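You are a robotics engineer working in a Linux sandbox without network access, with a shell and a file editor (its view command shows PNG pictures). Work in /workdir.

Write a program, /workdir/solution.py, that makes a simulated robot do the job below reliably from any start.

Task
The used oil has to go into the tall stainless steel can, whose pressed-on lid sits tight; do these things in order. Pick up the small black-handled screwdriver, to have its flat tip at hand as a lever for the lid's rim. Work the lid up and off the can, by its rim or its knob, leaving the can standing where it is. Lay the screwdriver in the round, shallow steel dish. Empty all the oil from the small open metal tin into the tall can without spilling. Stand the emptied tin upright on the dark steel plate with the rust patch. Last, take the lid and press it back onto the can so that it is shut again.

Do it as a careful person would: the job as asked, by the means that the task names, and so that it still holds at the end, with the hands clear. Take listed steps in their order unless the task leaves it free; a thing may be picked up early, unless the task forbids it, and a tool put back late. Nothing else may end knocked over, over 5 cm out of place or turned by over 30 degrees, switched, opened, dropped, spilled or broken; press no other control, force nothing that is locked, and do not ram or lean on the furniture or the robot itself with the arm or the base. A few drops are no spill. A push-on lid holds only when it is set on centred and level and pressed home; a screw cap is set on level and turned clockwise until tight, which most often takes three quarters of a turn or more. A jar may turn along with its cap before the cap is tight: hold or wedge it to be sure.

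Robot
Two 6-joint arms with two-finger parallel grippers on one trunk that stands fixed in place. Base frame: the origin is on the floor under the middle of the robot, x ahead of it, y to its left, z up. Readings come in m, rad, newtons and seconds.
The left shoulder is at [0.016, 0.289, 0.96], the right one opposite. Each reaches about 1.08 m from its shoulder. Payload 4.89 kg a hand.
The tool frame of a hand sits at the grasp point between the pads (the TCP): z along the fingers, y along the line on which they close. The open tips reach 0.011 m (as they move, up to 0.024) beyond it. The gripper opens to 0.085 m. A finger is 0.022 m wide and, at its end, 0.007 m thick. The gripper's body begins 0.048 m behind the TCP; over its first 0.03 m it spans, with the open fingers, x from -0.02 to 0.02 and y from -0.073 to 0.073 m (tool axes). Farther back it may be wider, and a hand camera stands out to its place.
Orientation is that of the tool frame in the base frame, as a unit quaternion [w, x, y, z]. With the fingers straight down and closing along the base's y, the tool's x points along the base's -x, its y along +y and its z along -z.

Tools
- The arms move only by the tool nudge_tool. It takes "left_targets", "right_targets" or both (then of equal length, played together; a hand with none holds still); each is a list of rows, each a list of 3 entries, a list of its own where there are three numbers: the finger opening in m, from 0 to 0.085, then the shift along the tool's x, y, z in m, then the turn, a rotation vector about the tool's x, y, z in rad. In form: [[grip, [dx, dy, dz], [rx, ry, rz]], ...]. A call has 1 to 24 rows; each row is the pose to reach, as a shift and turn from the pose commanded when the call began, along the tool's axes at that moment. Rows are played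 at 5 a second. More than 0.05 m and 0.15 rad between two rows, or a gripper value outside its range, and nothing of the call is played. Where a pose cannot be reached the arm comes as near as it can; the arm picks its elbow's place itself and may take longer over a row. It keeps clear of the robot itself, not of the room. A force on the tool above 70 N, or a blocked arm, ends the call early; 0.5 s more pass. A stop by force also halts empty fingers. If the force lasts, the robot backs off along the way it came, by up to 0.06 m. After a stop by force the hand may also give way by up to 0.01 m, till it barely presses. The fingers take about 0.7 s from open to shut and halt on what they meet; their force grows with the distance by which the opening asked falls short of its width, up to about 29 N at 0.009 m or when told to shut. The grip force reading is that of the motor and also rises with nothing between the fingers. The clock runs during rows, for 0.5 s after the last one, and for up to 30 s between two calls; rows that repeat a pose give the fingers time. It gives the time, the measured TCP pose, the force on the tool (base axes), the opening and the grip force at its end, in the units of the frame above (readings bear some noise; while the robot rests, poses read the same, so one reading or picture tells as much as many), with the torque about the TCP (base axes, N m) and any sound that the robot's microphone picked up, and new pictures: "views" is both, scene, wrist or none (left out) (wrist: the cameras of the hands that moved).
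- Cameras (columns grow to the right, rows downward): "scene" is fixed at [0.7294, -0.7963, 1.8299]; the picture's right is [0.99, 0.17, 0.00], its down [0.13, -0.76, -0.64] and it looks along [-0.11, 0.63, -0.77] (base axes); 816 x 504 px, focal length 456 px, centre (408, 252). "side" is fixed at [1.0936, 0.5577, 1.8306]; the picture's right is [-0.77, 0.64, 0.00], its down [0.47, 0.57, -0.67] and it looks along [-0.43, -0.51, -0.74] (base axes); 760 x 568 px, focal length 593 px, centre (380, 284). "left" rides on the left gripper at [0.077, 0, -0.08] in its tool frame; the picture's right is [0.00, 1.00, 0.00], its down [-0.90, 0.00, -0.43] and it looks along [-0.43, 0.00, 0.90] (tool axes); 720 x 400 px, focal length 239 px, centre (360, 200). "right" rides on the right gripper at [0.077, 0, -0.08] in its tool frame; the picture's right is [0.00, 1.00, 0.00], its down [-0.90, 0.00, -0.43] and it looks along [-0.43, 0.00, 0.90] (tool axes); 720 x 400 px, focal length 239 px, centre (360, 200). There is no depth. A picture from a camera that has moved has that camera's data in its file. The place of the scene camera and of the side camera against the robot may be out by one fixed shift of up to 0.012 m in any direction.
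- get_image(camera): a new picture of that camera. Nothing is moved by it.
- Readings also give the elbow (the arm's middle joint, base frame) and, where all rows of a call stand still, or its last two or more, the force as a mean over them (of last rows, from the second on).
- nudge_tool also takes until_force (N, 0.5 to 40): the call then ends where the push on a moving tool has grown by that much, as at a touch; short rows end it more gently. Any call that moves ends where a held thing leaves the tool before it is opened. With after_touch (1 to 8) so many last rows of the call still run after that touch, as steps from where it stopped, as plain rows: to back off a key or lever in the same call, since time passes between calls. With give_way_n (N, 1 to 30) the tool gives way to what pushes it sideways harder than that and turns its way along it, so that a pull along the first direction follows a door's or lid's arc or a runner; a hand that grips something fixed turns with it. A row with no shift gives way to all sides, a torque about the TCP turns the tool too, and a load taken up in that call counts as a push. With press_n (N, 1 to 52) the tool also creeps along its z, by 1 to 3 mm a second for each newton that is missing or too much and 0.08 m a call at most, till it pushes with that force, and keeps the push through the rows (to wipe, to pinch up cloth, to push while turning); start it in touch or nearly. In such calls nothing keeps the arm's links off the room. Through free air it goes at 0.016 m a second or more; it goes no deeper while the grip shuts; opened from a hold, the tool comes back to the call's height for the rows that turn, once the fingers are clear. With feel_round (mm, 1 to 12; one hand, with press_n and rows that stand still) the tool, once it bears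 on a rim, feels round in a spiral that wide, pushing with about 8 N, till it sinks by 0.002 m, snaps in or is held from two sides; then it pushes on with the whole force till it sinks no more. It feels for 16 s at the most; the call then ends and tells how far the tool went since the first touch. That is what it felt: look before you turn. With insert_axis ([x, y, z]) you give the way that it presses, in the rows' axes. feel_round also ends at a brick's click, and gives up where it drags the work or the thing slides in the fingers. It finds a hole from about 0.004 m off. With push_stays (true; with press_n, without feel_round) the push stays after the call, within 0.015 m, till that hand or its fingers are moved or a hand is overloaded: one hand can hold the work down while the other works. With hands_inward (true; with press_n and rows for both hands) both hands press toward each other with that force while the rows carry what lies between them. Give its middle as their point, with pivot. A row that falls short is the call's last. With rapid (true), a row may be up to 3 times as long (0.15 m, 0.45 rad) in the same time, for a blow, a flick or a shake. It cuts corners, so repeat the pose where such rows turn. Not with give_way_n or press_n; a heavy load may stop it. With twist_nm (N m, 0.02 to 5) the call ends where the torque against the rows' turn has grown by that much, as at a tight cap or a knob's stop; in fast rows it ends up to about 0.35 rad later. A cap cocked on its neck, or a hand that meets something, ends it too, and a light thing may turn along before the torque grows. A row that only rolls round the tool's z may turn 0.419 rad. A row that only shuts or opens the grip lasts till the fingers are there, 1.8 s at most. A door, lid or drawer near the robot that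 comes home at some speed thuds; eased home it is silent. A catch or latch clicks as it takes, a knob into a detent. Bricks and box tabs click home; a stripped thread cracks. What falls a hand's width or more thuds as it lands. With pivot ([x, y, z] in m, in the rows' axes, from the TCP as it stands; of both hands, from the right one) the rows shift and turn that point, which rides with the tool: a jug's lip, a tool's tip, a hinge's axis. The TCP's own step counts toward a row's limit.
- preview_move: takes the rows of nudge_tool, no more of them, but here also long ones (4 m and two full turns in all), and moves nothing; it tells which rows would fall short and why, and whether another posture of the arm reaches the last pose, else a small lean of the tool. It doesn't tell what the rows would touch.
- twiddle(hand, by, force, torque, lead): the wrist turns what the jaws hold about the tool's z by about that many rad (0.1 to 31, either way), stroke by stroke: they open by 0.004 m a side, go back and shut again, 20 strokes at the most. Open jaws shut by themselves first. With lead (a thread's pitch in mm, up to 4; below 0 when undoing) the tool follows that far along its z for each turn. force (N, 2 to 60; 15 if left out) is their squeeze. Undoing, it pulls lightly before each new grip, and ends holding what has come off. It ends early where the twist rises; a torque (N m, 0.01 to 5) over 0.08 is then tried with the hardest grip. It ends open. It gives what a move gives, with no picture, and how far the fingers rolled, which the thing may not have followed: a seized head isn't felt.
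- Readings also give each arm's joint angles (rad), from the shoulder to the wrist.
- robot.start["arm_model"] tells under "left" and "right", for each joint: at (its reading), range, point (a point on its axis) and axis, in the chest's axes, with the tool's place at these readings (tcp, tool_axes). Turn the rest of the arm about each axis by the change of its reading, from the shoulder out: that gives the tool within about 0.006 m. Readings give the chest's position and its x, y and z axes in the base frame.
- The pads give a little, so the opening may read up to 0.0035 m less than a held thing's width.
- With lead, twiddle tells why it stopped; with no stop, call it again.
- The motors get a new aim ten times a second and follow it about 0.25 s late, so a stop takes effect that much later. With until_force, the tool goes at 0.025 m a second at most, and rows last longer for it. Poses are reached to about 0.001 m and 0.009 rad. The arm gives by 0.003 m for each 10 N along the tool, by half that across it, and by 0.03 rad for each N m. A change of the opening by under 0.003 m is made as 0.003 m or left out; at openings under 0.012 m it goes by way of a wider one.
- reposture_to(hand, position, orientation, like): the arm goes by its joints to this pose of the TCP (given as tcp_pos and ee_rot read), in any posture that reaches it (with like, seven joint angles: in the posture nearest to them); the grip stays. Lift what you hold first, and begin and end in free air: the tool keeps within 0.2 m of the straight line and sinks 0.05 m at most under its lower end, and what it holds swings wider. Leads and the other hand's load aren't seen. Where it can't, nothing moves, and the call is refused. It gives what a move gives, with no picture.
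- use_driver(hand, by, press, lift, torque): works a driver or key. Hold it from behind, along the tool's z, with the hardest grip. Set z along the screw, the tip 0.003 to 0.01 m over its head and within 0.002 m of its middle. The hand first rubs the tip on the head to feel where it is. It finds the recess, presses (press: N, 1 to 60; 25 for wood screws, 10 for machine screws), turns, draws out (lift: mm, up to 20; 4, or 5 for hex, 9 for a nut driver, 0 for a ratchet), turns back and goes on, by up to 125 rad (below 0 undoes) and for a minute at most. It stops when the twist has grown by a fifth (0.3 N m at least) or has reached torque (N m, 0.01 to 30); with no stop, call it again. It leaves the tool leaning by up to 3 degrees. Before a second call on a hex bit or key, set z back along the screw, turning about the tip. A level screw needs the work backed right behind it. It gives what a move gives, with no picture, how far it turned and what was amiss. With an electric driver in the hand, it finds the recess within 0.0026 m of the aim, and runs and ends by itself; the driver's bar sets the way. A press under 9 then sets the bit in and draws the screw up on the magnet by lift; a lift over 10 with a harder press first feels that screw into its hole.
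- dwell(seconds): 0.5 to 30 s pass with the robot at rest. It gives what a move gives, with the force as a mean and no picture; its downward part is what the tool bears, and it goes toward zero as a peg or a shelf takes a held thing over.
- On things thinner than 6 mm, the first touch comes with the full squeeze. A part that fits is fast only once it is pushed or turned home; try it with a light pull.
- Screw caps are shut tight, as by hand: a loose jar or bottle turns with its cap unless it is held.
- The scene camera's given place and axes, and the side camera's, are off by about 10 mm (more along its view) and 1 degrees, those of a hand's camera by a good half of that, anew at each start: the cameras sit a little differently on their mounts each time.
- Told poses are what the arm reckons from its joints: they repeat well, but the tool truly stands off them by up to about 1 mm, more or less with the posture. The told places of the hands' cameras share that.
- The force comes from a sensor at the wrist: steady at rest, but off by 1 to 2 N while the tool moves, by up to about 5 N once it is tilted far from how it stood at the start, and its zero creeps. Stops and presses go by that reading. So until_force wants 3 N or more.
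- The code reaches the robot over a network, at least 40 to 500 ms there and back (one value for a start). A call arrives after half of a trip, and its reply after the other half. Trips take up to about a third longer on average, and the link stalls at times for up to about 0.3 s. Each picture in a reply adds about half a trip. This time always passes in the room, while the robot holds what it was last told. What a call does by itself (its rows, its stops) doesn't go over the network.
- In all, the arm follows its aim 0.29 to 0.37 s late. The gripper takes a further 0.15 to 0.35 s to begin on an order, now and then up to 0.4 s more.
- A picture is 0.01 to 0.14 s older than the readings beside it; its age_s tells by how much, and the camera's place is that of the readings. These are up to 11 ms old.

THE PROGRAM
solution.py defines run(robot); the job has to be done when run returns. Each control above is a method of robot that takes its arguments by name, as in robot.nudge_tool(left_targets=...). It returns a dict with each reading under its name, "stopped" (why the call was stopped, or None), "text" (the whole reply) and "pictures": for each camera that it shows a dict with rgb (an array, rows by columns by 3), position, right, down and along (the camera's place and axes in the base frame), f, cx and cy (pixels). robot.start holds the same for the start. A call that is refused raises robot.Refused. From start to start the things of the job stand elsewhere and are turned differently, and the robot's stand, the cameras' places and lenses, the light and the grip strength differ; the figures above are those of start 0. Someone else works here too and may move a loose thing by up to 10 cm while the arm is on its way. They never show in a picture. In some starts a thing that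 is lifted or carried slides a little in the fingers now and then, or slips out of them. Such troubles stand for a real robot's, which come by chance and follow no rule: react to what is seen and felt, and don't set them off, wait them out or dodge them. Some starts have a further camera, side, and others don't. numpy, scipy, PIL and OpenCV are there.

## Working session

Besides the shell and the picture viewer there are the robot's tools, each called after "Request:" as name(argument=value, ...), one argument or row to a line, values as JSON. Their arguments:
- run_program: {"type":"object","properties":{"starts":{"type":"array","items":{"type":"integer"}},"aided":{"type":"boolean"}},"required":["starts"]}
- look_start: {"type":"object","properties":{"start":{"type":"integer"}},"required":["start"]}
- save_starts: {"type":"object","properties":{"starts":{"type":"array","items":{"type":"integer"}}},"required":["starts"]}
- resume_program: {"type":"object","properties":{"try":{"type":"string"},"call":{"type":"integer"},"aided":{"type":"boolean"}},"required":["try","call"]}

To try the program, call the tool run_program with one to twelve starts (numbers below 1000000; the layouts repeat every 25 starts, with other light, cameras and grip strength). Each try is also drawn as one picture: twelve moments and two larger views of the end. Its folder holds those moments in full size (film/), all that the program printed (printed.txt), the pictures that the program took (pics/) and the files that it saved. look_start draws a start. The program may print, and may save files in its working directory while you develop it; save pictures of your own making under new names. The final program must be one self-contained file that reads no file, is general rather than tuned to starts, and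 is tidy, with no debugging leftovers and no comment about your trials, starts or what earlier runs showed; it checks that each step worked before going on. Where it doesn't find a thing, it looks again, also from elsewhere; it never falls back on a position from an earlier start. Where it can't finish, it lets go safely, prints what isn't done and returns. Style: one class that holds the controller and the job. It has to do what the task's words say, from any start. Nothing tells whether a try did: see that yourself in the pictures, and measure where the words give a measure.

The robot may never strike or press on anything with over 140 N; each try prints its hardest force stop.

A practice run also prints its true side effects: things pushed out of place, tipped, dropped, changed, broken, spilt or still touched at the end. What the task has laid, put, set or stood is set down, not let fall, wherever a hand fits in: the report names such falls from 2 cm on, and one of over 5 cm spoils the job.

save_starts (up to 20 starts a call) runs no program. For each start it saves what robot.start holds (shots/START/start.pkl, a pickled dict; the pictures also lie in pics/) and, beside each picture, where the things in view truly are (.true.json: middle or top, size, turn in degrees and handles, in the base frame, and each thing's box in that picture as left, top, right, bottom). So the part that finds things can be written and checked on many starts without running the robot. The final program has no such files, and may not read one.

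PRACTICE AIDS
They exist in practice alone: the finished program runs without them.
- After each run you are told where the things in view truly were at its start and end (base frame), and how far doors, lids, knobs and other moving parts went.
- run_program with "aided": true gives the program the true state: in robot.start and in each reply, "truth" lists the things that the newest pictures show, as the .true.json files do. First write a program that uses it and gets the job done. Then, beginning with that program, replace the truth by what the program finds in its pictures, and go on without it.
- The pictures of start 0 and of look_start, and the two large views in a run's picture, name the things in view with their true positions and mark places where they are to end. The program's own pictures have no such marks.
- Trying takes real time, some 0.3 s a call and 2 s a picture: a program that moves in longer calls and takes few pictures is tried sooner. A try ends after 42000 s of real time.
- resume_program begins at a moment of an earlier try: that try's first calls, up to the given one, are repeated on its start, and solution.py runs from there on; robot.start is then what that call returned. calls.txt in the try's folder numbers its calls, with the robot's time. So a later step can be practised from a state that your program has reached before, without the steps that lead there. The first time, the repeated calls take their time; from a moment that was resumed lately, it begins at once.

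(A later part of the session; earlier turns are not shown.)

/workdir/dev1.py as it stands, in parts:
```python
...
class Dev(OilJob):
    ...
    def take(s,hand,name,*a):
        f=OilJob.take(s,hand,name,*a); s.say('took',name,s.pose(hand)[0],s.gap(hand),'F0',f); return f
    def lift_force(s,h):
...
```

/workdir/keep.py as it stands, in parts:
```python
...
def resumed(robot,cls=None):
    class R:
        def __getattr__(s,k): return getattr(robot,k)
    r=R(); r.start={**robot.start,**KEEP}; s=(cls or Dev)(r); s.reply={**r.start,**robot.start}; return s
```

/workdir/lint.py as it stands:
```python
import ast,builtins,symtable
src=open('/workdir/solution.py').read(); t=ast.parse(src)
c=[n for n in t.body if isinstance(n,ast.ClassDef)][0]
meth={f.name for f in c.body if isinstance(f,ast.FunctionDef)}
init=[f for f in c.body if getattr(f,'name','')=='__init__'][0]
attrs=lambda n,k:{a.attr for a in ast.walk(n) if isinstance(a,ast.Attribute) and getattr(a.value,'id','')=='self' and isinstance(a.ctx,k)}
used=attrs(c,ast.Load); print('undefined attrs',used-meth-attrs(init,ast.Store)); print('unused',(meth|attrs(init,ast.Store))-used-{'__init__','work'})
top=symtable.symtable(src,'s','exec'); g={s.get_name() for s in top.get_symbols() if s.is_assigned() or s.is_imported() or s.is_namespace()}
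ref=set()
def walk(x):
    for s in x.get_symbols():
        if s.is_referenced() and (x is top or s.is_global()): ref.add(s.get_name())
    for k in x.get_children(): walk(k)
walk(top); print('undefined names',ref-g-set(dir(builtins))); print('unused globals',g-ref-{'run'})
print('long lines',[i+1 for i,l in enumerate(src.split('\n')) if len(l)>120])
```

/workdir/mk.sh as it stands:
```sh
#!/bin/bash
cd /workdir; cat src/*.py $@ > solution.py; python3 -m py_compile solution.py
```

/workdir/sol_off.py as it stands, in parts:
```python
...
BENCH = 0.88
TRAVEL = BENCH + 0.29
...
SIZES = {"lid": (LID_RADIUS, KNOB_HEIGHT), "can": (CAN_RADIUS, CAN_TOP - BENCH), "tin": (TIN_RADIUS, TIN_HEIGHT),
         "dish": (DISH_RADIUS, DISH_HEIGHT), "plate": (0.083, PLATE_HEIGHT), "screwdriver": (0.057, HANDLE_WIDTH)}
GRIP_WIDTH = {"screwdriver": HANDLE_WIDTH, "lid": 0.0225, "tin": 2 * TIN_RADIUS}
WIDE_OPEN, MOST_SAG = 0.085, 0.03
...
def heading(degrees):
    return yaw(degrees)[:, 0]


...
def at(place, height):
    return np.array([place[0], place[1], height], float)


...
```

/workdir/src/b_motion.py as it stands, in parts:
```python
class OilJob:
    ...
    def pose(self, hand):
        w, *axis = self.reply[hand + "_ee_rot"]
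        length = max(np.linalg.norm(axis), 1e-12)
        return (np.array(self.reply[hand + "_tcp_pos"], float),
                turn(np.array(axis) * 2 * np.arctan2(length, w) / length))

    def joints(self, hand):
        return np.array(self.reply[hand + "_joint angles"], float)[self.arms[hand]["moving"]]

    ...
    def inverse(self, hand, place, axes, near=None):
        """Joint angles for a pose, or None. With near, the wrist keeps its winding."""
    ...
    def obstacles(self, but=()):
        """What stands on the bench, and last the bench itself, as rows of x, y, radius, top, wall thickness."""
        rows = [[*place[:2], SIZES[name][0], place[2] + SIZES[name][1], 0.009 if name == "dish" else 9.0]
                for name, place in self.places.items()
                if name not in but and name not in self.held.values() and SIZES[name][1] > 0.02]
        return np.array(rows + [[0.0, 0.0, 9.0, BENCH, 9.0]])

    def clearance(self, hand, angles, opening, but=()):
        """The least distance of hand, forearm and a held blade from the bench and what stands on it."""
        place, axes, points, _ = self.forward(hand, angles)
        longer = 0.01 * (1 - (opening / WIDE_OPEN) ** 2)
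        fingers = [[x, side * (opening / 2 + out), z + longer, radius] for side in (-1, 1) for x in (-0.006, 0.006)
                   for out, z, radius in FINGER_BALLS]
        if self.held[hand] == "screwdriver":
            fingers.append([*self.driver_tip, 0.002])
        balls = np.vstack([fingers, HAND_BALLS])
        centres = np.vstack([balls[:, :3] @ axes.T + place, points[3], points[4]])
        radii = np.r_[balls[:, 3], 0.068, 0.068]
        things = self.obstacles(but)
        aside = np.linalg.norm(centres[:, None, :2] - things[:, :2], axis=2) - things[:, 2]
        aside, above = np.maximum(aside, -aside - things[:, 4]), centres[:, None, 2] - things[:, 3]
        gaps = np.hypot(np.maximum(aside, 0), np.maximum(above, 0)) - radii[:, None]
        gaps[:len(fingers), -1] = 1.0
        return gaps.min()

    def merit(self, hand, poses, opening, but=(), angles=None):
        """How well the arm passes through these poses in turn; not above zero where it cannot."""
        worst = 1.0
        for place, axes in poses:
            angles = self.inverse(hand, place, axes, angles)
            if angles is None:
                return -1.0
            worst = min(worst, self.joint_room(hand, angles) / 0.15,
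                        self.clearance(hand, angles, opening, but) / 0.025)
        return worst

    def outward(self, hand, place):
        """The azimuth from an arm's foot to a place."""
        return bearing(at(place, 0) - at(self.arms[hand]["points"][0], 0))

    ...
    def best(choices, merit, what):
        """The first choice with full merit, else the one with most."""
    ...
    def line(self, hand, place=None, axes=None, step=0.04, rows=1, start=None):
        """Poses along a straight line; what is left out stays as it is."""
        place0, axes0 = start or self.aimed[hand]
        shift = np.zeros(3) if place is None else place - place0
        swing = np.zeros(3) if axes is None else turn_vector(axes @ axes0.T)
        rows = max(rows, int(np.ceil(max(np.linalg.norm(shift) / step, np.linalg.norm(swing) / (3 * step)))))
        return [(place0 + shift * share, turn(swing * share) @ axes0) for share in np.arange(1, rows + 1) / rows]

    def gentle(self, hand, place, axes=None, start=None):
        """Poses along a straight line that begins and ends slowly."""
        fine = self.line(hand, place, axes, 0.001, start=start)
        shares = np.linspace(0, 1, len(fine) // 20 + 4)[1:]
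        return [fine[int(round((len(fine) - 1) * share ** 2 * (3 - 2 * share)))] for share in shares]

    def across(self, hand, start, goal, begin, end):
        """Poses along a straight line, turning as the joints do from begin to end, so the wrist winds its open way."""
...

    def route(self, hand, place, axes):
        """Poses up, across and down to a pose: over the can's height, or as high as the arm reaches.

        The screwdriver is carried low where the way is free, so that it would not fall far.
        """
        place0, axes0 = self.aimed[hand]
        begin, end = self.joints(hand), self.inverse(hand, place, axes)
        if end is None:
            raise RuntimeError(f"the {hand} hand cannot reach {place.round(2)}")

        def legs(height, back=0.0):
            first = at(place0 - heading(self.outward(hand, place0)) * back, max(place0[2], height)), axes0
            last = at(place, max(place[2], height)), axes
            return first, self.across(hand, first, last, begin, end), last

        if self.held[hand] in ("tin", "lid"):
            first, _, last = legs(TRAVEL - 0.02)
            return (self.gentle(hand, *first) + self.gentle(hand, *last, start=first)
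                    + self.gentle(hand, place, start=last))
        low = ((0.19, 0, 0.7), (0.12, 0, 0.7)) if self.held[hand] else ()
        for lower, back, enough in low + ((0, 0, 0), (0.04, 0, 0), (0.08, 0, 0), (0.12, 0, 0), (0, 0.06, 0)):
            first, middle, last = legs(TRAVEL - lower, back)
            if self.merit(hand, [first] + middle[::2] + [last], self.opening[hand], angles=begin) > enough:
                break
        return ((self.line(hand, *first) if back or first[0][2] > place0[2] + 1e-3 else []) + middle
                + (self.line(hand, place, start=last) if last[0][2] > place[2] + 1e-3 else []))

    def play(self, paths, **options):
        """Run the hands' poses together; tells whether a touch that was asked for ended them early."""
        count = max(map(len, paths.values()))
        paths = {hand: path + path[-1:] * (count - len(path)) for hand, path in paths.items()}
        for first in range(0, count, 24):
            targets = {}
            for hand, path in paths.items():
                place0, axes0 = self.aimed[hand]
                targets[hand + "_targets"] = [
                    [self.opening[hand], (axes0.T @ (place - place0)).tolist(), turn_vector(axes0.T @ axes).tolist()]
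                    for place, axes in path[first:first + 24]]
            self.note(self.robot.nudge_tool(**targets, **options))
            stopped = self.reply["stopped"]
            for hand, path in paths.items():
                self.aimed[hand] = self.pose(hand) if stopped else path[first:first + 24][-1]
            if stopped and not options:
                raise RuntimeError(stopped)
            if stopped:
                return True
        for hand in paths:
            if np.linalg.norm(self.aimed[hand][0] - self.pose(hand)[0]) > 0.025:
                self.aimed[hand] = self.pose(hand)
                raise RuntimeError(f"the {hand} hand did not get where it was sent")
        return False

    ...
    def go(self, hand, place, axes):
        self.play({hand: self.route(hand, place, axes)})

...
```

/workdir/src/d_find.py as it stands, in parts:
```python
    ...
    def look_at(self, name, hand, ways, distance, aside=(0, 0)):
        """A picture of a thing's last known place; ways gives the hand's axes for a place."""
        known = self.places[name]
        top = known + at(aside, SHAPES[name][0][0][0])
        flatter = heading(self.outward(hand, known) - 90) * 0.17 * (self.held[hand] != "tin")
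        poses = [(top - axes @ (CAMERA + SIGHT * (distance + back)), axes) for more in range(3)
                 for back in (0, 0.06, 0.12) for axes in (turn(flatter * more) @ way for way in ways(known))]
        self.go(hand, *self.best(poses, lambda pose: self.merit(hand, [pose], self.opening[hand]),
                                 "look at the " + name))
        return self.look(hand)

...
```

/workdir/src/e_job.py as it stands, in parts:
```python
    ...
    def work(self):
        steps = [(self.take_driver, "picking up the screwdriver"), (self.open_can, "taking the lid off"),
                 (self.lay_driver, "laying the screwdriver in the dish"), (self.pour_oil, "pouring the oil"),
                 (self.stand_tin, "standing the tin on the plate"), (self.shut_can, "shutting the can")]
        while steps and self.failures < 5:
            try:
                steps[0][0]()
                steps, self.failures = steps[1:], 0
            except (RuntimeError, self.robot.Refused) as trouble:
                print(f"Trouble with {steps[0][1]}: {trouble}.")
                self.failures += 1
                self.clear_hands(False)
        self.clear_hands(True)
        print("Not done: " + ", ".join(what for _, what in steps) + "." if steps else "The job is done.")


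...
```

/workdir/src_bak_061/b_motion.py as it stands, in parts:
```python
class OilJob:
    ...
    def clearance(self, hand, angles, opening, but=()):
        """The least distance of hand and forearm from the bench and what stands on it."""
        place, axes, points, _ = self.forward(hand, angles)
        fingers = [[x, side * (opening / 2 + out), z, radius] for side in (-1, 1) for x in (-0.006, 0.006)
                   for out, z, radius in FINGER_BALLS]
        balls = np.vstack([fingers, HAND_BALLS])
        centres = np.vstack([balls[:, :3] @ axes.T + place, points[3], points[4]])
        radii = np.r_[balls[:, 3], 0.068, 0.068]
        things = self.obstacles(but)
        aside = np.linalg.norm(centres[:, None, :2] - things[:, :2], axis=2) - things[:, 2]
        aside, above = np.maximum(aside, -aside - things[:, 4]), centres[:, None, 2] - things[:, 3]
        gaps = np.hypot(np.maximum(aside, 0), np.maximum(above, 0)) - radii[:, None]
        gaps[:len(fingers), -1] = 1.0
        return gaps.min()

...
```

View /workdir/runs/063_start120/film.png

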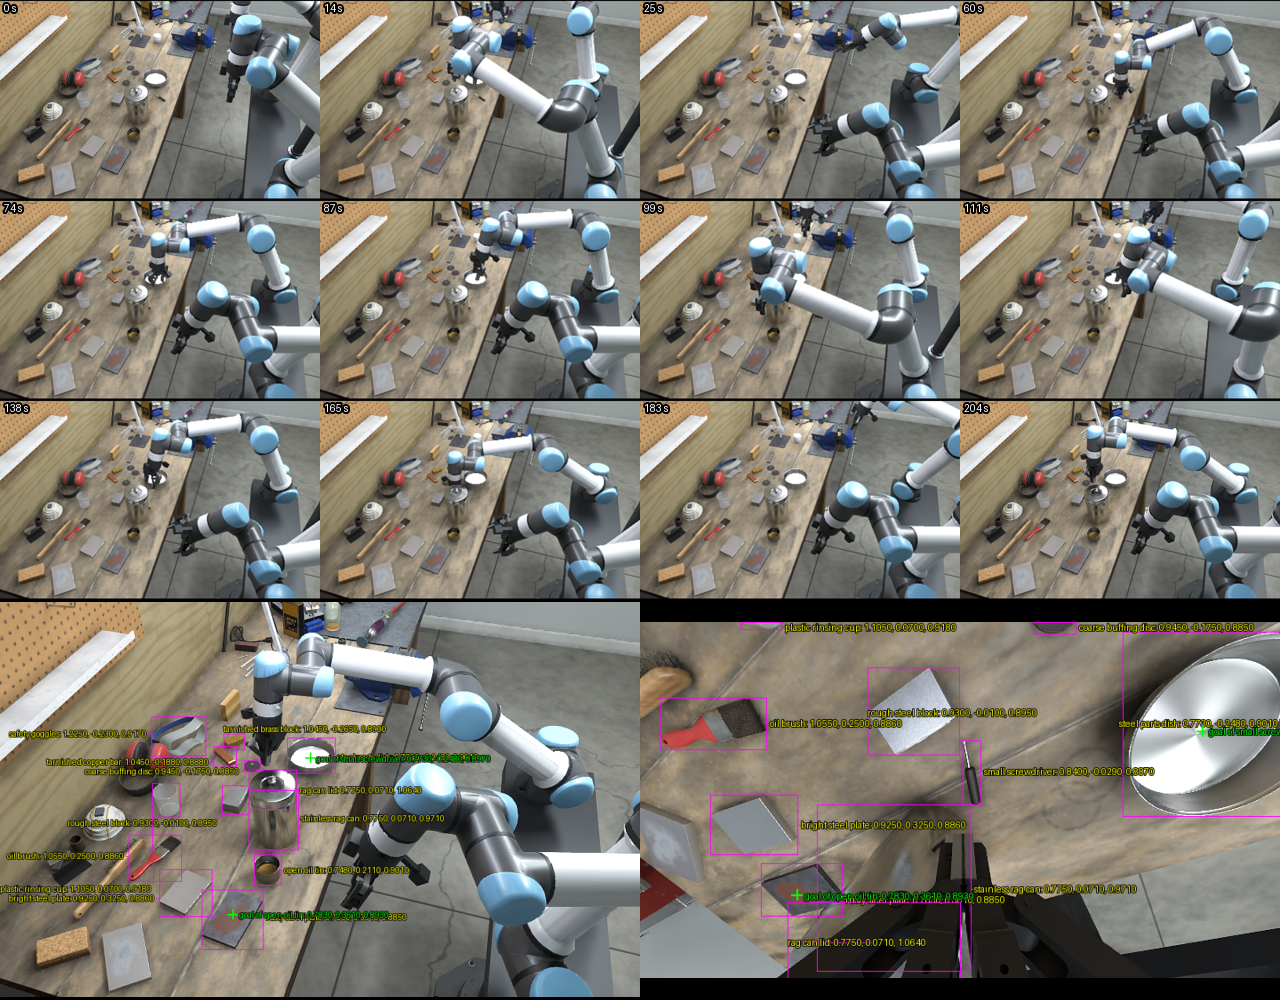

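```bash
cd /workdir && grep -c slipped runs/*/printed.txt | grep -v ':0'; for f in $(grep -l "ERR the screwdriver slipped" runs/0[2-5]*/log.txt); do echo $f; grep -E "took screwdriver|ERR the screw" $f | cut -c1-170; done; grep -h "took screwdriver" runs/0[345]*/log.txt | awk '{print $(NF-2)}' | sort | uniq -c
```

```text
runs/030_start100/printed.txt:1
runs/031_start12/printed.txt:2
runs/031_start7/printed.txt:1
runs/035_start19/printed.txt:1
runs/035_start20/printed.txt:1
runs/035_start21/printed.txt:1
runs/039_start20/printed.txt:1
runs/039_start21/printed.txt:1
runs/040_start21/printed.txt:1
runs/040_start44/printed.txt:2
runs/041_start45/printed.txt:3
runs/041_start46/printed.txt:6
runs/041_start47/printed.txt:4
runs/041_start48/printed.txt:2
runs/041_start49/printed.txt:5
runs/041_start50/printed.txt:3
runs/045_start53/printed.txt:2
runs/045_start59/printed.txt:1
runs/045_start60/printed.txt:2
runs/045_start61/printed.txt:1
runs/046_start62/printed.txt:7
runs/046_start63/printed.txt:5
runs/046_start64/printed.txt:2
runs/046_start65/printed.txt:4
runs/052_start114/printed.txt:1
runs/052_start116/printed.txt:1
runs/052_start120/printed.txt:1
runs/052_start121/printed.txt:1
runs/052_start123/printed.txt:1
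runs/053_start116/printed.txt:1
runs/053_start120/printed.txt:3
runs/053_start123/printed.txt:1
runs/058_start116/printed.txt:2
runs/063_start120/printed.txt:3
runs/031_start7/log.txt
57.4 took screwdriver [ 0.6739 -0.1393  0.9048] 0.0128 F0 -0.2
277.6   ERR the screwdriver slipped out of the right hand {'right': (array([ 0.48, -0.42,  1.22]), array([ 0.646, -0.286,  1.194]), array([-0.11, -0.11,  1.89,  2.51,  1.
runs/035_start19/log.txt
62.9 took screwdriver [ 0.6938 -0.1205  0.9046] 0.0128 F0 0.2
151.9   ERR the screwdriver slipped out of the right hand {'right': (array([ 0.768, -0.363,  0.968]), array([ 0.772, -0.363,  1.17 ]), array([-0.12,  0.47,  0.94,  1.5 , 
runs/035_start20/log.txt
66.8 took screwdriver [ 0.6949 -0.1031  0.9049] 0.0128 F0 0.6
130.8   ERR the screwdriver slipped out of the right hand {'right': (array([ 0.812, -0.026,  1.053]), array([ 0.812, -0.026,  1.053]), array([ 0.25,  0.65,  1.56,  3.32, 
runs/035_start21/log.txt
64.1 took screwdriver [ 0.7389 -0.1083  0.9053] 0.0128 F0 0.7
160.9   ERR the screwdriver slipped out of the right hand {'right': (array([ 0.811, -0.452,  0.968]), array([ 0.821, -0.454,  1.155]), array([-0.24,  0.48,  1.02,  1.76, 
runs/040_start44/log.txt
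68.0 took screwdriver [ 0.6944 -0.1216  0.9046] 0.0128 F0 1.3
162.0   ERR the screwdriver slipped out of the right hand {'right': (array([ 0.779, -0.363,  1.041]), array([ 0.779, -0.363,  1.041]), array([-0.12,  0.41,  1.42,  2.09, 
runs/041_start45/log.txt
63.2 took screwdriver [ 0.6955 -0.1022  0.9057] 0.0129 F0 0.4
152.0   ERR the screwdriver slipped out of the right hand {'right': (array([ 0.715, -0.281,  1.18 ]), array([ 0.715, -0.282,  1.18 ]), array([-0.01,  0.24,  1.3 ,  1.81, 
176.0 took screwdriver [ 0.6824 -0.3063  0.9059] 0.0129 F0 0.4
runs/041_start46/log.txt
63.7 took screwdriver [ 0.7378 -0.1087  0.9046] 0.0129 F0 0.5
71.0   ERR the screwdriver slipped out of the right hand {'right': (array([ 0.769, -0.1  ,  1.17 ]), array([ 0.769, -0.1  ,  1.17 ]), array([ 0.22,  0.56,  0.85,  1.63,  
109.2 took screwdriver [ 0.7334 -0.11    0.9049] 0.0129 F0 0.6
245.5   ERR the screwdriver slipped out of the right hand {'right': (array([ 0.809, -0.452,  1.002]), array([ 0.809, -0.452,  1.002]), array([-0.22,  0.63,  1.09,  1.72, 
266.8 took screwdriver [ 0.8012 -0.4527  0.918 ] 0.0129 F0 0.6
runs/041_start47/log.txt
57.6 took screwdriver [ 0.7057 -0.3244  0.9049] 0.0127 F0 0.3
65.6   ERR the screwdriver slipped out of the right hand {'right': (array([ 0.86 , -0.319,  1.171]), array([ 0.86 , -0.319,  1.17 ]), array([-0.21,  0.41,  1.42,  2.6 ,  
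98.4 took screwdriver [ 0.8704 -0.2956  0.9054] 0.0127 F0 0.6
105.6   ERR the screwdriver slipped out of the right hand {'right': (array([ 0.884, -0.305,  1.115]), array([ 0.884, -0.305,  1.116]), array([-0.11,  0.59,  1.04,  2.01, 
129.9 took screwdriver [ 0.8645 -0.3145  0.9055] 0.0127 F0 0.4
runs/041_start48/log.txt
90.6 took screwdriver [ 0.6583 -0.2988  0.9047] 0.0129 F0 0.3
315.4   ERR the screwdriver slipped out of the right hand {'right': (array([ 0.68 , -0.14 ,  1.062]), array([ 0.68 , -0.14 ,  1.062]), array([0.22, 0.43, 1.25, 1.68, 1.57
runs/041_start49/log.txt
58.8 took screwdriver [ 0.6512 -0.0932  0.9046] 0.0129 F0 0.1
101.5   ERR the screwdriver slipped out of the right hand {'right': (array([ 0.658, -0.258,  1.198]), array([ 0.658, -0.258,  1.198]), array([-0.01, -0.05,  1.78,  2.43, 
238.7 took screwdriver [ 0.8138 -0.1891  0.9062] 0.0129 F0 0.6
245.7   ERR the screwdriver slipped out of the right hand {'right': (array([ 0.724, -0.343,  1.09 ]), array([ 0.724, -0.342,  1.09 ]), array([-0.1 ,  0.35,  1.31,  1.73, 
276.7 took screwdriver [ 0.7526 -0.2942  0.9046] 0.0129 F0 0.2
285.9   ERR the screwdriver slipped out of the right hand {'right': (array([ 0.622, -0.517,  1.041]), array([ 0.622, -0.517,  1.041]), array([-0.44,  0.06,  1.86,  2.17, 
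runs/045_start59/log.txt
58.3 took screwdriver [ 0.7334 -0.1044  0.9068] 0.0129 F0 0.0
141.7   ERR the screwdriver slipped out of the right hand {'right': (array([ 0.781, -0.431,  1.041]), array([ 0.78 , -0.432,  1.04 ]), array([-0.22,  0.4 ,  1.43,  2.09, 
159.6 took screwdriver [ 0.7805 -0.4417  0.9189] 0.0129 F0 -0.1
runs/046_start62/log.txt
66.4 took screwdriver [ 0.7033 -0.2148  0.9052] 0.0129 F0 0.3
84.2   ERR the screwdriver slipped out of the right hand {'right': (array([ 0.759, -0.519,  1.04 ]), array([ 0.759, -0.519,  1.04 ]), array([-0.35,  0.37,  1.47,  2.1 ,  
121.7 took screwdriver [ 0.793  -0.5261  0.9184] 0.0129 F0 0.5
164.7 took screwdriver [ 0.7512 -0.5214  0.9187] 0.0129 F0 0.3
175.6   ERR the screwdriver slipped out of the right hand {'right': (array([ 0.76 , -0.52 ,  1.041]), array([ 0.761, -0.519,  1.041]), array([-0.35,  0.38,  1.47,  2.1 , 
194.2 took screwdriver [ 0.7713 -0.5146  0.9193] 0.0129 F0 0.4
236.5 took screwdriver [ 0.753  -0.5186  0.9184] 0.0129 F0 0.8
247.7   ERR the screwdriver slipped out of the right hand {'right': (array([ 0.76 , -0.52 ,  1.041]), array([ 0.76 , -0.52 ,  1.041]), array([-0.35,  0.38,  1.47,  2.1 , 
274.7 took screwdriver [ 0.7605 -0.5248  0.9186] 0.0129 F0 0.2
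322.9 took screwdriver [ 0.7534 -0.516   0.9191] 0.0129 F0 0.3
333.9   ERR the screwdriver slipped out of the right hand {'right': (array([ 0.761, -0.518,  1.041]), array([ 0.761, -0.518,  1.041]), array([-0.35,  0.38,  1.46,  2.1 , 
353.1 took screwdriver [ 0.7658 -0.5219  0.9187] 0.0129 F0 1.2
395.7 took screwdriver [ 0.7519 -0.5151  0.9186] 0.0129 F0 0.0
407.0   ERR the screwdriver slipped out of the right hand {'right': (array([ 0.761, -0.52 ,  1.042]), array([ 0.761, -0.52 ,  1.041]), array([-0.35,  0.38,  1.46,  2.1 , 
425.5 took screwdriver [ 0.758  -0.5151  0.919 ] 0.0129 F0 0.7
468.4 took screwdriver [ 0.7517 -0.5196  0.9186] 0.0129 F0 0.9
479.3   ERR the screwdriver slipped out of the right hand {'right': (array([ 0.761, -0.519,  1.041]), array([ 0.761, -0.519,  1.041]), array([-0.35,  0.38,  1.47,  2.1 , 
498.1 took screwdriver [ 0.7551 -0.5093  0.9184] 0.0129 F0 0.1
540.4 took screwdriver [ 0.7525 -0.5183  0.919 ] 0.0129 F0 0.1
551.5   ERR the screwdriver slipped out of the right hand {'right': (array([ 0.761, -0.519,  1.041]), array([ 0.761, -0.519,  1.042]), array([-0.35,  0.38,  1.46,  2.1 , 
578.6 took screwdriver [ 0.7506 -0.5207  0.9188] 0.0129 F0 0.3
runs/046_start63/log.txt
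70.0 took screwdriver [ 0.6994 -0.1509  0.9052] 0.0128 F0 0.3
87.7   ERR the screwdriver slipped out of the right hand {'right': (array([ 0.696, -0.342,  1.041]), array([ 0.696, -0.342,  1.041]), array([-0.12,  0.22,  1.67,  2.14,  
122.0 took screwdriver [ 0.6954 -0.3402  0.9186] 0.0128 F0 0.8
173.6 took screwdriver [ 0.6876 -0.3419  0.9188] 0.0128 F0 0.3
188.4   ERR the screwdriver slipped out of the right hand {'right': (array([ 0.697, -0.343,  1.041]), array([ 0.696, -0.343,  1.041]), array([-0.11,  0.23,  1.66,  2.14, 
215.3 took screwdriver [ 0.6995 -0.3145  0.9187] 0.0128 F0 0.8
268.8 took screwdriver [ 0.7037 -0.3422  0.9185] 0.0128 F0 0.6
288.6   ERR the screwdriver slipped out of the right hand {'right': (array([ 0.697, -0.343,  1.042]), array([ 0.697, -0.343,  1.041]), array([-0.11,  0.22,  1.67,  2.15, 
314.7 took screwdriver [ 0.7082 -0.3408  0.9191] 0.0128 F0 0.6
360.4 took screwdriver [ 0.7036 -0.3415  0.9187] 0.0128 F0 -0.5
375.4   ERR the screwdriver slipped out of the right hand {'right': (array([ 0.696, -0.342,  1.041]), array([ 0.696, -0.342,  1.041]), array([-0.11,  0.22,  1.67,  2.15, 
407.6 took screwdriver [ 0.7093 -0.3196  0.9185] 0.0125 F0 0.2
470.9 took screwdriver [ 0.6861 -0.3439  0.9184] 0.0128 F0 0.2
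485.7   ERR the screwdriver slipped out of the right hand {'right': (array([ 0.697, -0.343,  1.042]), array([ 0.697, -0.343,  1.041]), array([-0.11,  0.22,  1.67,  2.15, 
runs/046_start64/log.txt
64.2 took screwdriver [ 0.7196 -0.2147  0.9048] 0.0128 F0 0.4
79.2   ERR the screwdriver slipped out of the right hand {'right': (array([ 0.759, -0.433,  1.042]), array([ 0.759, -0.433,  1.042]), array([-0.23,  0.36,  1.49,  2.1 ,  
117.4 took screwdriver [ 0.765  -0.4324  0.9181] 0.0128 F0 -0.2
164.7 took screwdriver [ 0.7496 -0.4222  0.9182] 0.0128 F0 -0.8
178.1   ERR the screwdriver slipped out of the right hand {'right': (array([ 0.758, -0.433,  1.041]), array([ 0.758, -0.433,  1.041]), array([-0.23,  0.36,  1.5 ,  2.11, 
runs/046_start65/log.txt
69.9 took screwdriver [ 0.7458 -0.313   0.905 ] 0.0128 F0 0.6
85.6   ERR the screwdriver slipped out of the right hand {'right': (array([ 0.724, -0.533,  1.041]), array([ 0.724, -0.534,  1.041]), array([-0.39,  0.3 ,  1.57,  2.13,  
116.7 took screwdriver [ 0.7324 -0.5371  0.9189] 0.0128 F0 0.6
121.0   ERR the screwdriver slipped out of the right hand {'right': (array([ 0.725, -0.533,  1.041]), array([ 0.728, -0.536,  1.17 ]), array([-0.38,  0.35,  1.11,  1.58, 
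146.3 took screwdriver [ 0.6967 -0.5087  0.9194] 0.0128 F0 6.3
197.8 took screwdriver [ 0.7356 -0.5358  0.9186] 0.0128 F0 0.2
215.5   ERR the screwdriver slipped out of the right hand {'right': (array([ 0.728, -0.534,  1.041]), array([ 0.728, -0.534,  1.041]), array([-0.39,  0.31,  1.56,  2.12, 
234.4 took screwdriver [ 0.7308 -0.5258  0.919 ] 0.0128 F0 1.0
239.9   ERR the screwdriver slipped out of the right hand {'right': (array([ 0.728, -0.534,  1.041]), array([ 0.728, -0.534,  1.041]), array([-0.39,  0.31,  1.56,  2.12, 
runs/053_start120/log.txt
59.0 took screwdriver [ 0.6944 -0.1026  0.9051] 0.0128 F0 0.4
62.3   ERR the screwdriver slipped out of the right hand {'right': (array([ 0.86 , -0.109,  1.154]), array([ 0.695, -0.103,  1.144]), array([0.27, 0.51, 0.92, 1.43, 1.57,
83.8 took screwdriver [ 0.7098 -0.11    0.9054] 0.0128 F0 0.4
      1 0.0125
     20 0.0127
     43 0.0128
     38 0.0129
      1 0.013
```

```bash
cd /workdir && cat > dev6.py <<'E'
def run(robot):
    s=resumed(robot)
    try:
        s.opening['right']=0.06; s.work()
    finally: pickle.dump(s.dump,open('views.pkl','wb')); pickle.dump((s.mount,s.wood),open('mount.pkl','wb'))
E
sed -i "s/s.say('took',name,s.pose(hand)\[0\],s.gap(hand),'F0',f)/s.say('took',name,s.pose(hand)[0],s.pose(hand)[1][2].round(2),s.gap(hand),'F0',f)/" dev1.py; ./mk.sh dev1.py keep.py dev6.py
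```

```text
(no output)
```

Request:
resume_program(
  try="052_start120",
  call=45,
  aided=true,
)

```text
start 120: the program ran to its end; ended at 620 s after 255 calls; force stops 0; side effects: none; picture: runs/064_start120/film.png
truly, at the start (base frame, m): small screwdriver middle [0.701, -0.106, 0.886], turned -29.0 degrees; stainless rag can middle [0.775, 0.071, 0.971], turned 65.0 degrees; steel parts dish middle [0.773, -0.248, 0.901], turned -26.0 degrees; open oil tin middle [0.748, 0.211, 0.901], turned 70.0 degrees; rusty steel plate middle [0.783, 0.361, 0.885], turned 84.0 degrees; rag can lid middle [0.775, 0.071, 1.064], turned 65.0 degrees
truly, at the end (base frame, m): small screwdriver middle [0.773, -0.249, 0.9], turned 14.0 degrees; stainless rag can middle [0.776, 0.07, 0.971], turned 65.0 degrees; steel parts dish middle [0.773, -0.248, 0.901], turned -26.0 degrees; open oil tin middle [0.782, 0.362, 0.911], turned 75.0 degrees; rusty steel plate middle [0.783, 0.361, 0.885], turned 84.0 degrees; rag can lid middle [0.776, 0.07, 1.064], turned 65.0 degrees; aluminium workpiece middle [0.58, -0.715, 1.023], turned -90.0 degrees; vice jaw middle [0.568, -0.713, 0.955], slid to -0.0004 (shut -0.036, open 0.07); vice handle middle [0.474, -0.712, 0.933], turned to -39.4 degrees (shut 0.0, open 360.0); vice tommy bar middle [0.471, -0.67, 0.882], slid to -0.0 (shut 0.0, open 0.132)
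truly, parts that move: vice jaw slides from -36 (shut) to 70 (open) mm: -0.4 at the start, -0.4 to -0.4 on the way, -0.4 at the end; vice handle turns from 0 (shut) to 360 (open) degrees: -39.4 at the start, -39.4 to -39.4 on the way, -39.4 at the end; vice tommy bar slides from 0 (shut) to 132 (open) mm: -0 at the start, -0 to -0 on the way, -0 at the end
Trouble with taking the lid off: the screwdriver slipped out of the right hand.
Trouble with standing the tin on the plate: the tin slipped out of the left hand.
Trouble with standing the tin on the plate: the tin slipped out of the left hand.
Trouble with standing the tin on the plate: the tin slipped out of the left hand.
Trouble with standing the tin on the plate: the tin slipped out of the left hand.
The job is done.
```

```bash
cd /workdir; cat runs/064_start120/log.txt | grep -vE "^[0-9.]+ r u" | cut -c1-190 | grep -vE "^(left|right)_|^time_s"
```

```text
114.5 see 9 lid [0.7753 0.0724 1.042 ] 0.0 score 0.41 err [0.3 1.4] 
114.5 see 9 tin [0.7482 0.2124 0.88  ] 0.0 score 0.57 err [0.2 1.4] 
114.5 see 9 dish [ 0.7724 -0.2478  0.88  ] 0.0 score 0.48 err [-0.6  0.2] 
114.5 see 9 plate [0.7805 0.3626 0.88  ] 84.0 score 0.44 err [-2.5  1.6] 
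114.5 see 9 screwdriver [ 0.7523 -0.0098  0.88  ] 339.0 score 0.21 err [0.8 1.6] -1
134.9 see 10 screwdriver [ 0.7526 -0.0108  0.88  ] 339.0 score 0.55 err [1.1 0.6] -1
152.4 see 11 screwdriver [ 0.8269 -0.0369  0.88  ] 338.0 score 0.49 err [0.3 0.2] -1
162.0     Fz right 0.2
163.6 took screwdriver [ 0.8342 -0.0416  0.906 ] [ 0.   -0.08 -1.  ] 0.0128 F0 0.2
178.3 see 12 lid [0.7749 0.0727 1.042 ] 0.0 score 0.42 err [-0.1  1.7] 
186.9 lever 120 1.0415 1
191.6     ['heard: pop']
202.2     ['heard: thud']
203.3     STOP stopped in row 1 (right hand): the held thing left the tool; the commanded pose is now the measured one
204.0   ERR the screwdriver slipped out of the right hand {'right': (array([ 0.79 , -0.483,  1.1  ]), array([ 0.842, -0.086,  1.039]), array([0.14, 0.67, 1.56, 3.32, 1.2 , 1.47]))}
204.0 time_s: 204.0
>>> Trouble with taking the lid off: the screwdriver slipped out of the right hand.
220.3 see 13 lid [0.7765 0.0706 1.042 ] 0.0 score 0.36 err [0.5 0.6] 
224.0 check 14 lid 0.25 off 0.07 0.06
228.3     Fz left 1.2
230.1 took lid [0.7688 0.0739 1.0942] [-0.71 -0.   -0.71] 0.0229 F0 1.2
233.5     Fz left -0.3
247.7 let go lid [ 0.68 -0.1   0.88] dz -0.7 [ 1.  -0.8  1.7]
265.1 see 15 screwdriver [ 0.8224 -0.2173  0.88  ] 286.0 score 0.04 err [-109.1 -115.4] -70
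265.1 see 15 screwdriver [ 0.8308 -0.2097  0.8935] 280.0 score 0.11 err [-100.7 -107.8] -76
274.2 see 16 screwdriver [ 0.9338 -0.102   0.88  ] 355.0 score 0.41 err [ 2.2 -0.1] -1
278.7 see 17 screwdriver [ 0.9332 -0.1019  0.88  ] 355.0 score 0.36 err [ 1.6 -0. ] -1
285.9     Fz right 0.3
287.5 took screwdriver [ 0.9354 -0.1022  0.9074] [-0.34 -0.   -0.94] 0.0128 F0 0.3
298.7 let go screwdriver [ 0.7  -0.42  0.88] dz 0.3 [1.  0.1 1.1]
306.6 see 18 screwdriver [ 0.6908 -0.42    0.88  ] 356.0 score 0.60 err [-240.7 -318.1] 0
313.7     Fz right -0.2
315.2 took screwdriver [ 0.6989 -0.4201  0.9053] [-0. -0. -1.] 0.0128 F0 -0.2
320.9 see 19 dish [ 0.7741 -0.2477  0.88  ] 0.0 score 0.45 err [1.1 0.3] 
327.2 let go screwdriver [ 0.7663 -0.2496  0.8935] dz 0.7 [0.5 0.  0.6]
336.3 check 20 dish 0.54 off 0.18 0.03
336.3 see 20 screwdriver [ 0.7585 -0.2522  0.8935] 14.0 score 0.51 err [-173.  -150.4] 18
349.0 see 21 tin [0.7483 0.2121 0.88  ] 0.0 score 0.55 err [0.3 1.1] 
352.0 check 22 tin 0.72 off 0.28 0.14
356.4     Fz left 0.9
358.8 took tin [0.7486 0.2118 0.9048] [ 0.77 -0.   -0.64] 0.0649 F0 0.9
366.4 see 23 can [0.7761 0.0704 0.88  ] 0.0 score 0.87 err [-0.9  0.4] 
367.7 oil,wood [0.103 0.   ]
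372.8 check 25 can 0.57 off 0.34 0.06
404.1 oil,wood [0.    0.008]
407.4     ['heard: thud']
407.4     STOP stopped in row 20 (left hand): the held thing left the tool; the commanded pose is now the measured one
412.3   ERR the tin slipped out of the left hand {'left': (array([0.654, 0.42 , 0.979]), array([0.669, 0.37 , 1.15 ]), array([-0.38, -0.05,  1.98,  2.58,  0.95,  2.49]))}
412.3 time_s: 412.3
>>> Trouble with standing the tin on the plate: the tin slipped out of the left hand.
430.6 see 27 tin [0.6971 0.3098 0.88  ] 0.0 score 0.71 err [-0.9  0.8] 
434.6 see 28 tin [0.6989 0.3089 0.88  ] 0.0 score 0.52 err [ 0.9 -0.1] 
437.8 check 29 tin 0.56 off 0.26 0.08
442.2     Fz left 1.5
444.6 took tin [0.6989 0.309  0.9036] [ 0.77  0.   -0.64] 0.0649 F0 1.5
444.6     ['heard: thud']
444.6     STOP stopped in row 15 (left hand): the held thing left the tool; the commanded pose is now the measured one
448.0   ERR the tin slipped out of the left hand {'left': (array([0.654, 0.42 , 0.979]), array([0.698, 0.308, 1.146]), array([-0.24,  0.04,  1.91,  2.67,  1.01,  2.6 ]))}
448.0 time_s: 448.0
>>> Trouble with standing the tin on the plate: the tin slipped out of the left hand.
463.6 see 30 tin [0.6733 0.3199 0.88  ] 0.0 score 0.42 err [-0.7  0.9] 
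467.4 see 31 tin [0.6745 0.3194 0.88  ] 0.0 score 0.56 err [0.5 0.4] 
470.4 check 32 tin 0.62 off 0.27 0.10
474.7     Fz left 1.6
477.0 took tin [0.6741 0.3192 0.9046] [ 0.76 -0.   -0.64] 0.0655 F0 1.6
477.0     STOP stopped in row 9 (left hand): the held thing left the tool; the commanded pose is now the measured one
479.3   ERR the tin slipped out of the left hand {'left': (array([0.654, 0.42 , 0.979]), array([0.675, 0.319, 1.053]), array([-0.28,  0.11,  2.12,  2.92,  1.  ,  2.57]))}
479.3 time_s: 479.3
>>> Trouble with standing the tin on the plate: the tin slipped out of the left hand.
495.3 see 33 tin [0.678  0.3235 0.88  ] 0.0 score 0.54 err [1.  0.5] 
498.3 check 34 tin 0.60 off 0.26 0.08
502.7     Fz left 1.6
505.1 took tin [0.6777 0.3235 0.9041] [ 0.76  0.   -0.65] 0.0649 F0 1.6
505.1     STOP stopped in row 9 (left hand): the held thing left the tool; the commanded pose is now the measured one
507.6   ERR the tin slipped out of the left hand {'left': (array([0.654, 0.42 , 0.979]), array([0.677, 0.323, 1.04 ]), array([-0.28,  0.13,  2.13,  2.95,  1.  ,  2.57]))}
507.6 time_s: 507.6
>>> Trouble with standing the tin on the plate: the tin slipped out of the left hand.
523.8 see 35 tin [0.6569 0.3319 0.88  ] 0.0 score 0.45 err [-0.1  0.9] 
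527.7 see 36 tin [0.6575 0.3313 0.88  ] 0.0 score 0.57 err [0.5 0.3] 
530.7 check 37 tin 0.62 off 0.29 0.23
535.0     Fz left 1.0
537.5 took tin [0.6575 0.3312 0.9051] [ 0.76 -0.   -0.65] 0.0649 F0 1.0
546.7 see 38 plate [0.7818 0.3625 0.88  ] 84.0 score 0.52 err [-1.2  1.5] 
559.9 let go tin [0.7818 0.3625 0.89  ] dz 1.1 [0.8 0.1 1.8]
567.9 check 39 plate 0.28 off 0.14 0.06
567.9 see 39 tin [0.7821 0.3629 0.89  ] 0.0 score 0.64 err [0.1 0.9] 
567.9 see 39 tin [0.7821 0.3629 0.89  ] 0.0 score 0.64 err [0.1 0.9] 
578.2 see 40 can [0.7757 0.0707 0.88  ] 0.0 score 0.85 err [-1.3  0.7] 
582.2 see 41 lid [ 0.6802 -0.0998  0.88  ] 0.0 score 0.46 err [-0.8  1.2] 
585.0 check 42 lid 0.33 off 0.08 0.06
589.5     Fz left 0.7
591.2 took lid [ 0.6732 -0.0942  0.9318] [-0.71  0.   -0.71] 0.0229 F0 0.7
602.2     Fz left -0.1
606.4 seat True 4s [-0.7  0.1  1.6]
609.9     ['heard: snap']
612.4 let go lid [0.7757 0.0707 1.042 ] dz -0.4 [ 0.8 -1.  -0.7]
>>> The job is done.
```

View /workdir/runs/064_start120/film.png

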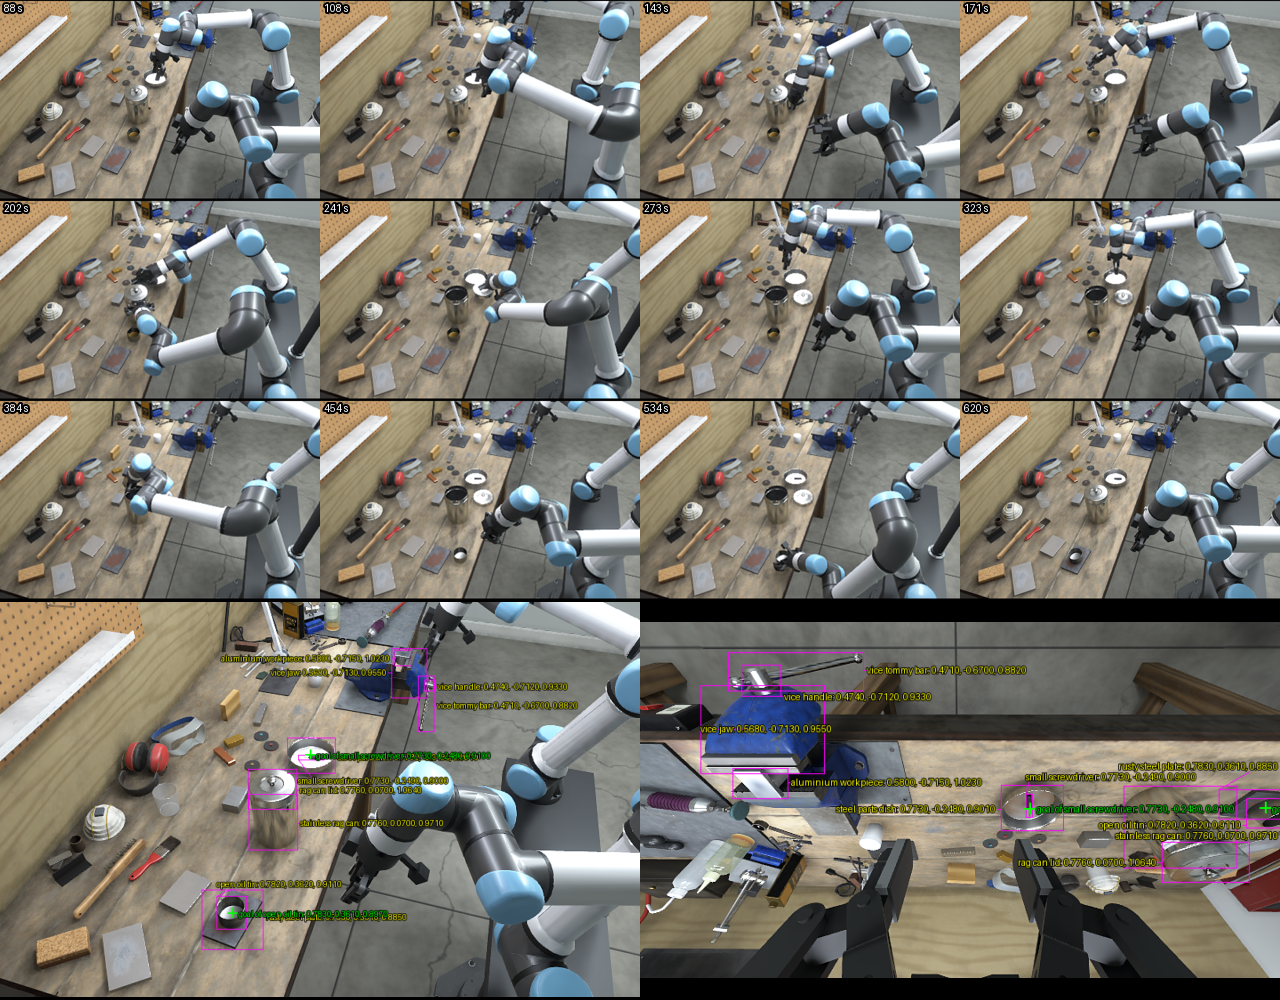

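```bash
cd /workdir && python3 - <<'E'
def sub(f,a,b):
    t=open(f).read(); assert t.count(a)==1,(f,a,t.count(a)); open(f,'w').write(t.replace(a,b))
B,D,E_='src/b_motion.py','src/d_find.py','src/e_job.py'
sub(B,'''        """The least distance of hand, forearm and a held blade from the bench and what stands on it."""''',
'''        """The least distance of hand and forearm from the bench and what stands on it."""''')
sub(B,'''        if self.held[hand] == "screwdriver":
            fingers.append([*self.driver_tip, 0.002])
''','')
sub(B,'''    def merit(self, hand, poses,''','''    def load_clearance(self, name, poses):
        """The same for a thing that is carried through these poses and may hang low in the fingers."""
        places, things = np.array([place for place, _ in poses])[:, None], self.obstacles()
        aside = np.linalg.norm(places[..., :2] - things[:, :2], axis=2) - things[:, 2] - SIZES[name][0]
        return np.maximum(aside, places[..., 2] - SIZES[name][1] - MOST_SAG - things[:, 3]).min()

    def merit(self, hand, poses,''')
t=open(B).read()
i=t.index('    def route('); j=t.index('    def play(')
t=t[:i]+'''    def route(self, hand, place, axes):
        """Poses up, across and down to a pose.

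        A load is carried low where the way is free; else the way leads over the can, or as high as the arm reaches.
        """
        (place0, axes0), load = self.aimed[hand], self.held[hand]
        begin, end = self.joints(hand), self.inverse(hand, place, axes)
        if end is None:
            raise RuntimeError(f"the {hand} hand cannot reach {place.round(2)}")

        def legs(height, back=0.0):
            first = at(place0 - heading(self.outward(hand, place0)) * back, max(place0[2], height)), axes0
            last = at(place, max(place[2], height)), axes
            if load in ("tin", "lid"):
                return (self.gentle(hand, *first), self.gentle(hand, *last, start=first),
                        self.gentle(hand, place, start=last))
            return self.line(hand, *first), self.across(hand, first, last, begin, end), self.line(hand, place, start=last)

        def merit(up, over):
            return self.merit(hand, up[-1:] + over[::2] + over[-1:], GRIP_WIDTH.get(load, self.opening[hand]), (), begin)

        for height in (BENCH + 0.1, BENCH + 0.17) if load else ():
            up, over, down = legs(height)
            if self.load_clearance(load, up[-1:] + over) > 0.015 and merit(up, over) > 0.7:
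                return up + over + down
        for lower, back in ((0.02 * bool(load), 0), (0.04, 0), (0.08, 0), (0.12, 0), (0, 0.06)):
            up, over, down = legs(TRAVEL - lower, back)
            if load in ("tin", "lid") or merit(up, over) > 0:
                break
        return up + over + down

'''+t[j:]
open(B,'w').write(t)
sub(B,'''            return self.line(hand, *first), self.across(hand, first, last, begin, end), self.line(hand, place, start=last)

        def merit(up, over):
            return self.merit(hand, up[-1:] + over[::2] + over[-1:], GRIP_WIDTH.get(load, self.opening[hand]), (), begin)
''','''            return (self.line(hand, *first), self.across(hand, first, last, begin, end),
                    self.line(hand, place, start=last))

        def merit(up, over):
            opening = GRIP_WIDTH.get(load, self.opening[hand])
            return self.merit(hand, up[-1:] + over[::2] + over[-1:], opening, angles=begin)
''')
sub(D,'''        self.go(hand, *self.best(poses, lambda pose: self.merit(hand, [pose], self.opening[hand]),
                                 "look at the " + name))
''','''
        def merit(pose):
            over_bench = np.interp(pose[0][0] - self.corner[0], (0, 0.07), (0.4, 1)) if self.held[hand] else 1
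            return self.merit(hand, [pose], self.opening[hand]) * over_bench

        self.go(hand, *self.best(poses, merit, "look at the " + name))
''')
sub(D,'''        """A picture of a thing's last known place; ways gives the hand's axes for a place."""''',
'''        """A picture of a thing's last known place, with any load over the bench; ways gives the hand's axes."""''')
sub(E_,'while steps and self.failures < 5:','while steps and self.failures < 8:')
E
./mk.sh && python3 lint.py && python3 chain.py | cut -c1-200
```

```text
undefined attrs set()
unused set()
undefined names set()
unused globals set()
long lines []
[0, 1, 2, 3, 4, 5, 6, 7, 8, 9, 10, 11, 12, 13, 14, 15, 16, 17, 18, 19, 20, 21, 22, 23]
 0 rows 800 near 0.169 look_at clr 0.009 take left 1s | 
 1 rows 813 near 0.169 look_at clr 0.009 take left 1s | 
 2 rows 775 near 0.169 look_at clr 0.009 take left 1s | 
 3 rows 800 near 0.169 look_at clr 0.009 take left 1s | 
 4 rows 883 near 0.169 look_at clr 0.009 take left 1s | 
 5 rows 844 near 0.170 look_at clr 0.008 take right 1s | 
 6 rows 800 near 0.169 look_at clr 0.009 take left 1s | tight look at the plate 0.42
 7 rows 811 near 0.169 look_at clr 0.009 take left 1s | 
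 8 rows 782 near 0.169 look_at clr 0.009 take left 1s | 
 9 rows 831 near 0.170 look_at clr 0.009 take left 1s | 
10 rows 774 near 0.169 look_at clr 0.009 take left 1s | 
11 rows 909 near 0.046 look_at clr 0.009 take left 1s | 
12 rows 915 near 0.169 look_at clr 0.009 take left 1s | 
13 rows 838 near 0.129 look_at clr 0.009 take left 1s | 
14 rows 795 near 0.129 look_at clr 0.009 take left 1s | 
15 rows 877 near 0.165 rest clr 0.009 take left 1s | 
16 rows 820 near 0.157 shut_can clr 0.009 take left 1s | tight look at the plate 0.47
17 rows 823 near 0.152 look_at clr 0.009 take left 1s | 
18 rows 813 near 0.169 look_at clr 0.009 take left 1s | 
19 rows 834 near 0.169 look_at clr 0.009 take left 1s | 
20 rows 846 near 0.169 look_at clr 0.009 take left 1s | 
21 rows 764 near 0.169 look_at clr 0.009 take left 1s | 
22 rows 779 near 0.183 look_at clr 0.009 take left 1s | 
23 rows 814 near 0.169 look_at clr 0.009 take left 1s | 
24 rows 792 near 0.169 look_at clr 0.009 take left 1s | tight look at the dish 0.40 | tight look at the plate 0.40
```

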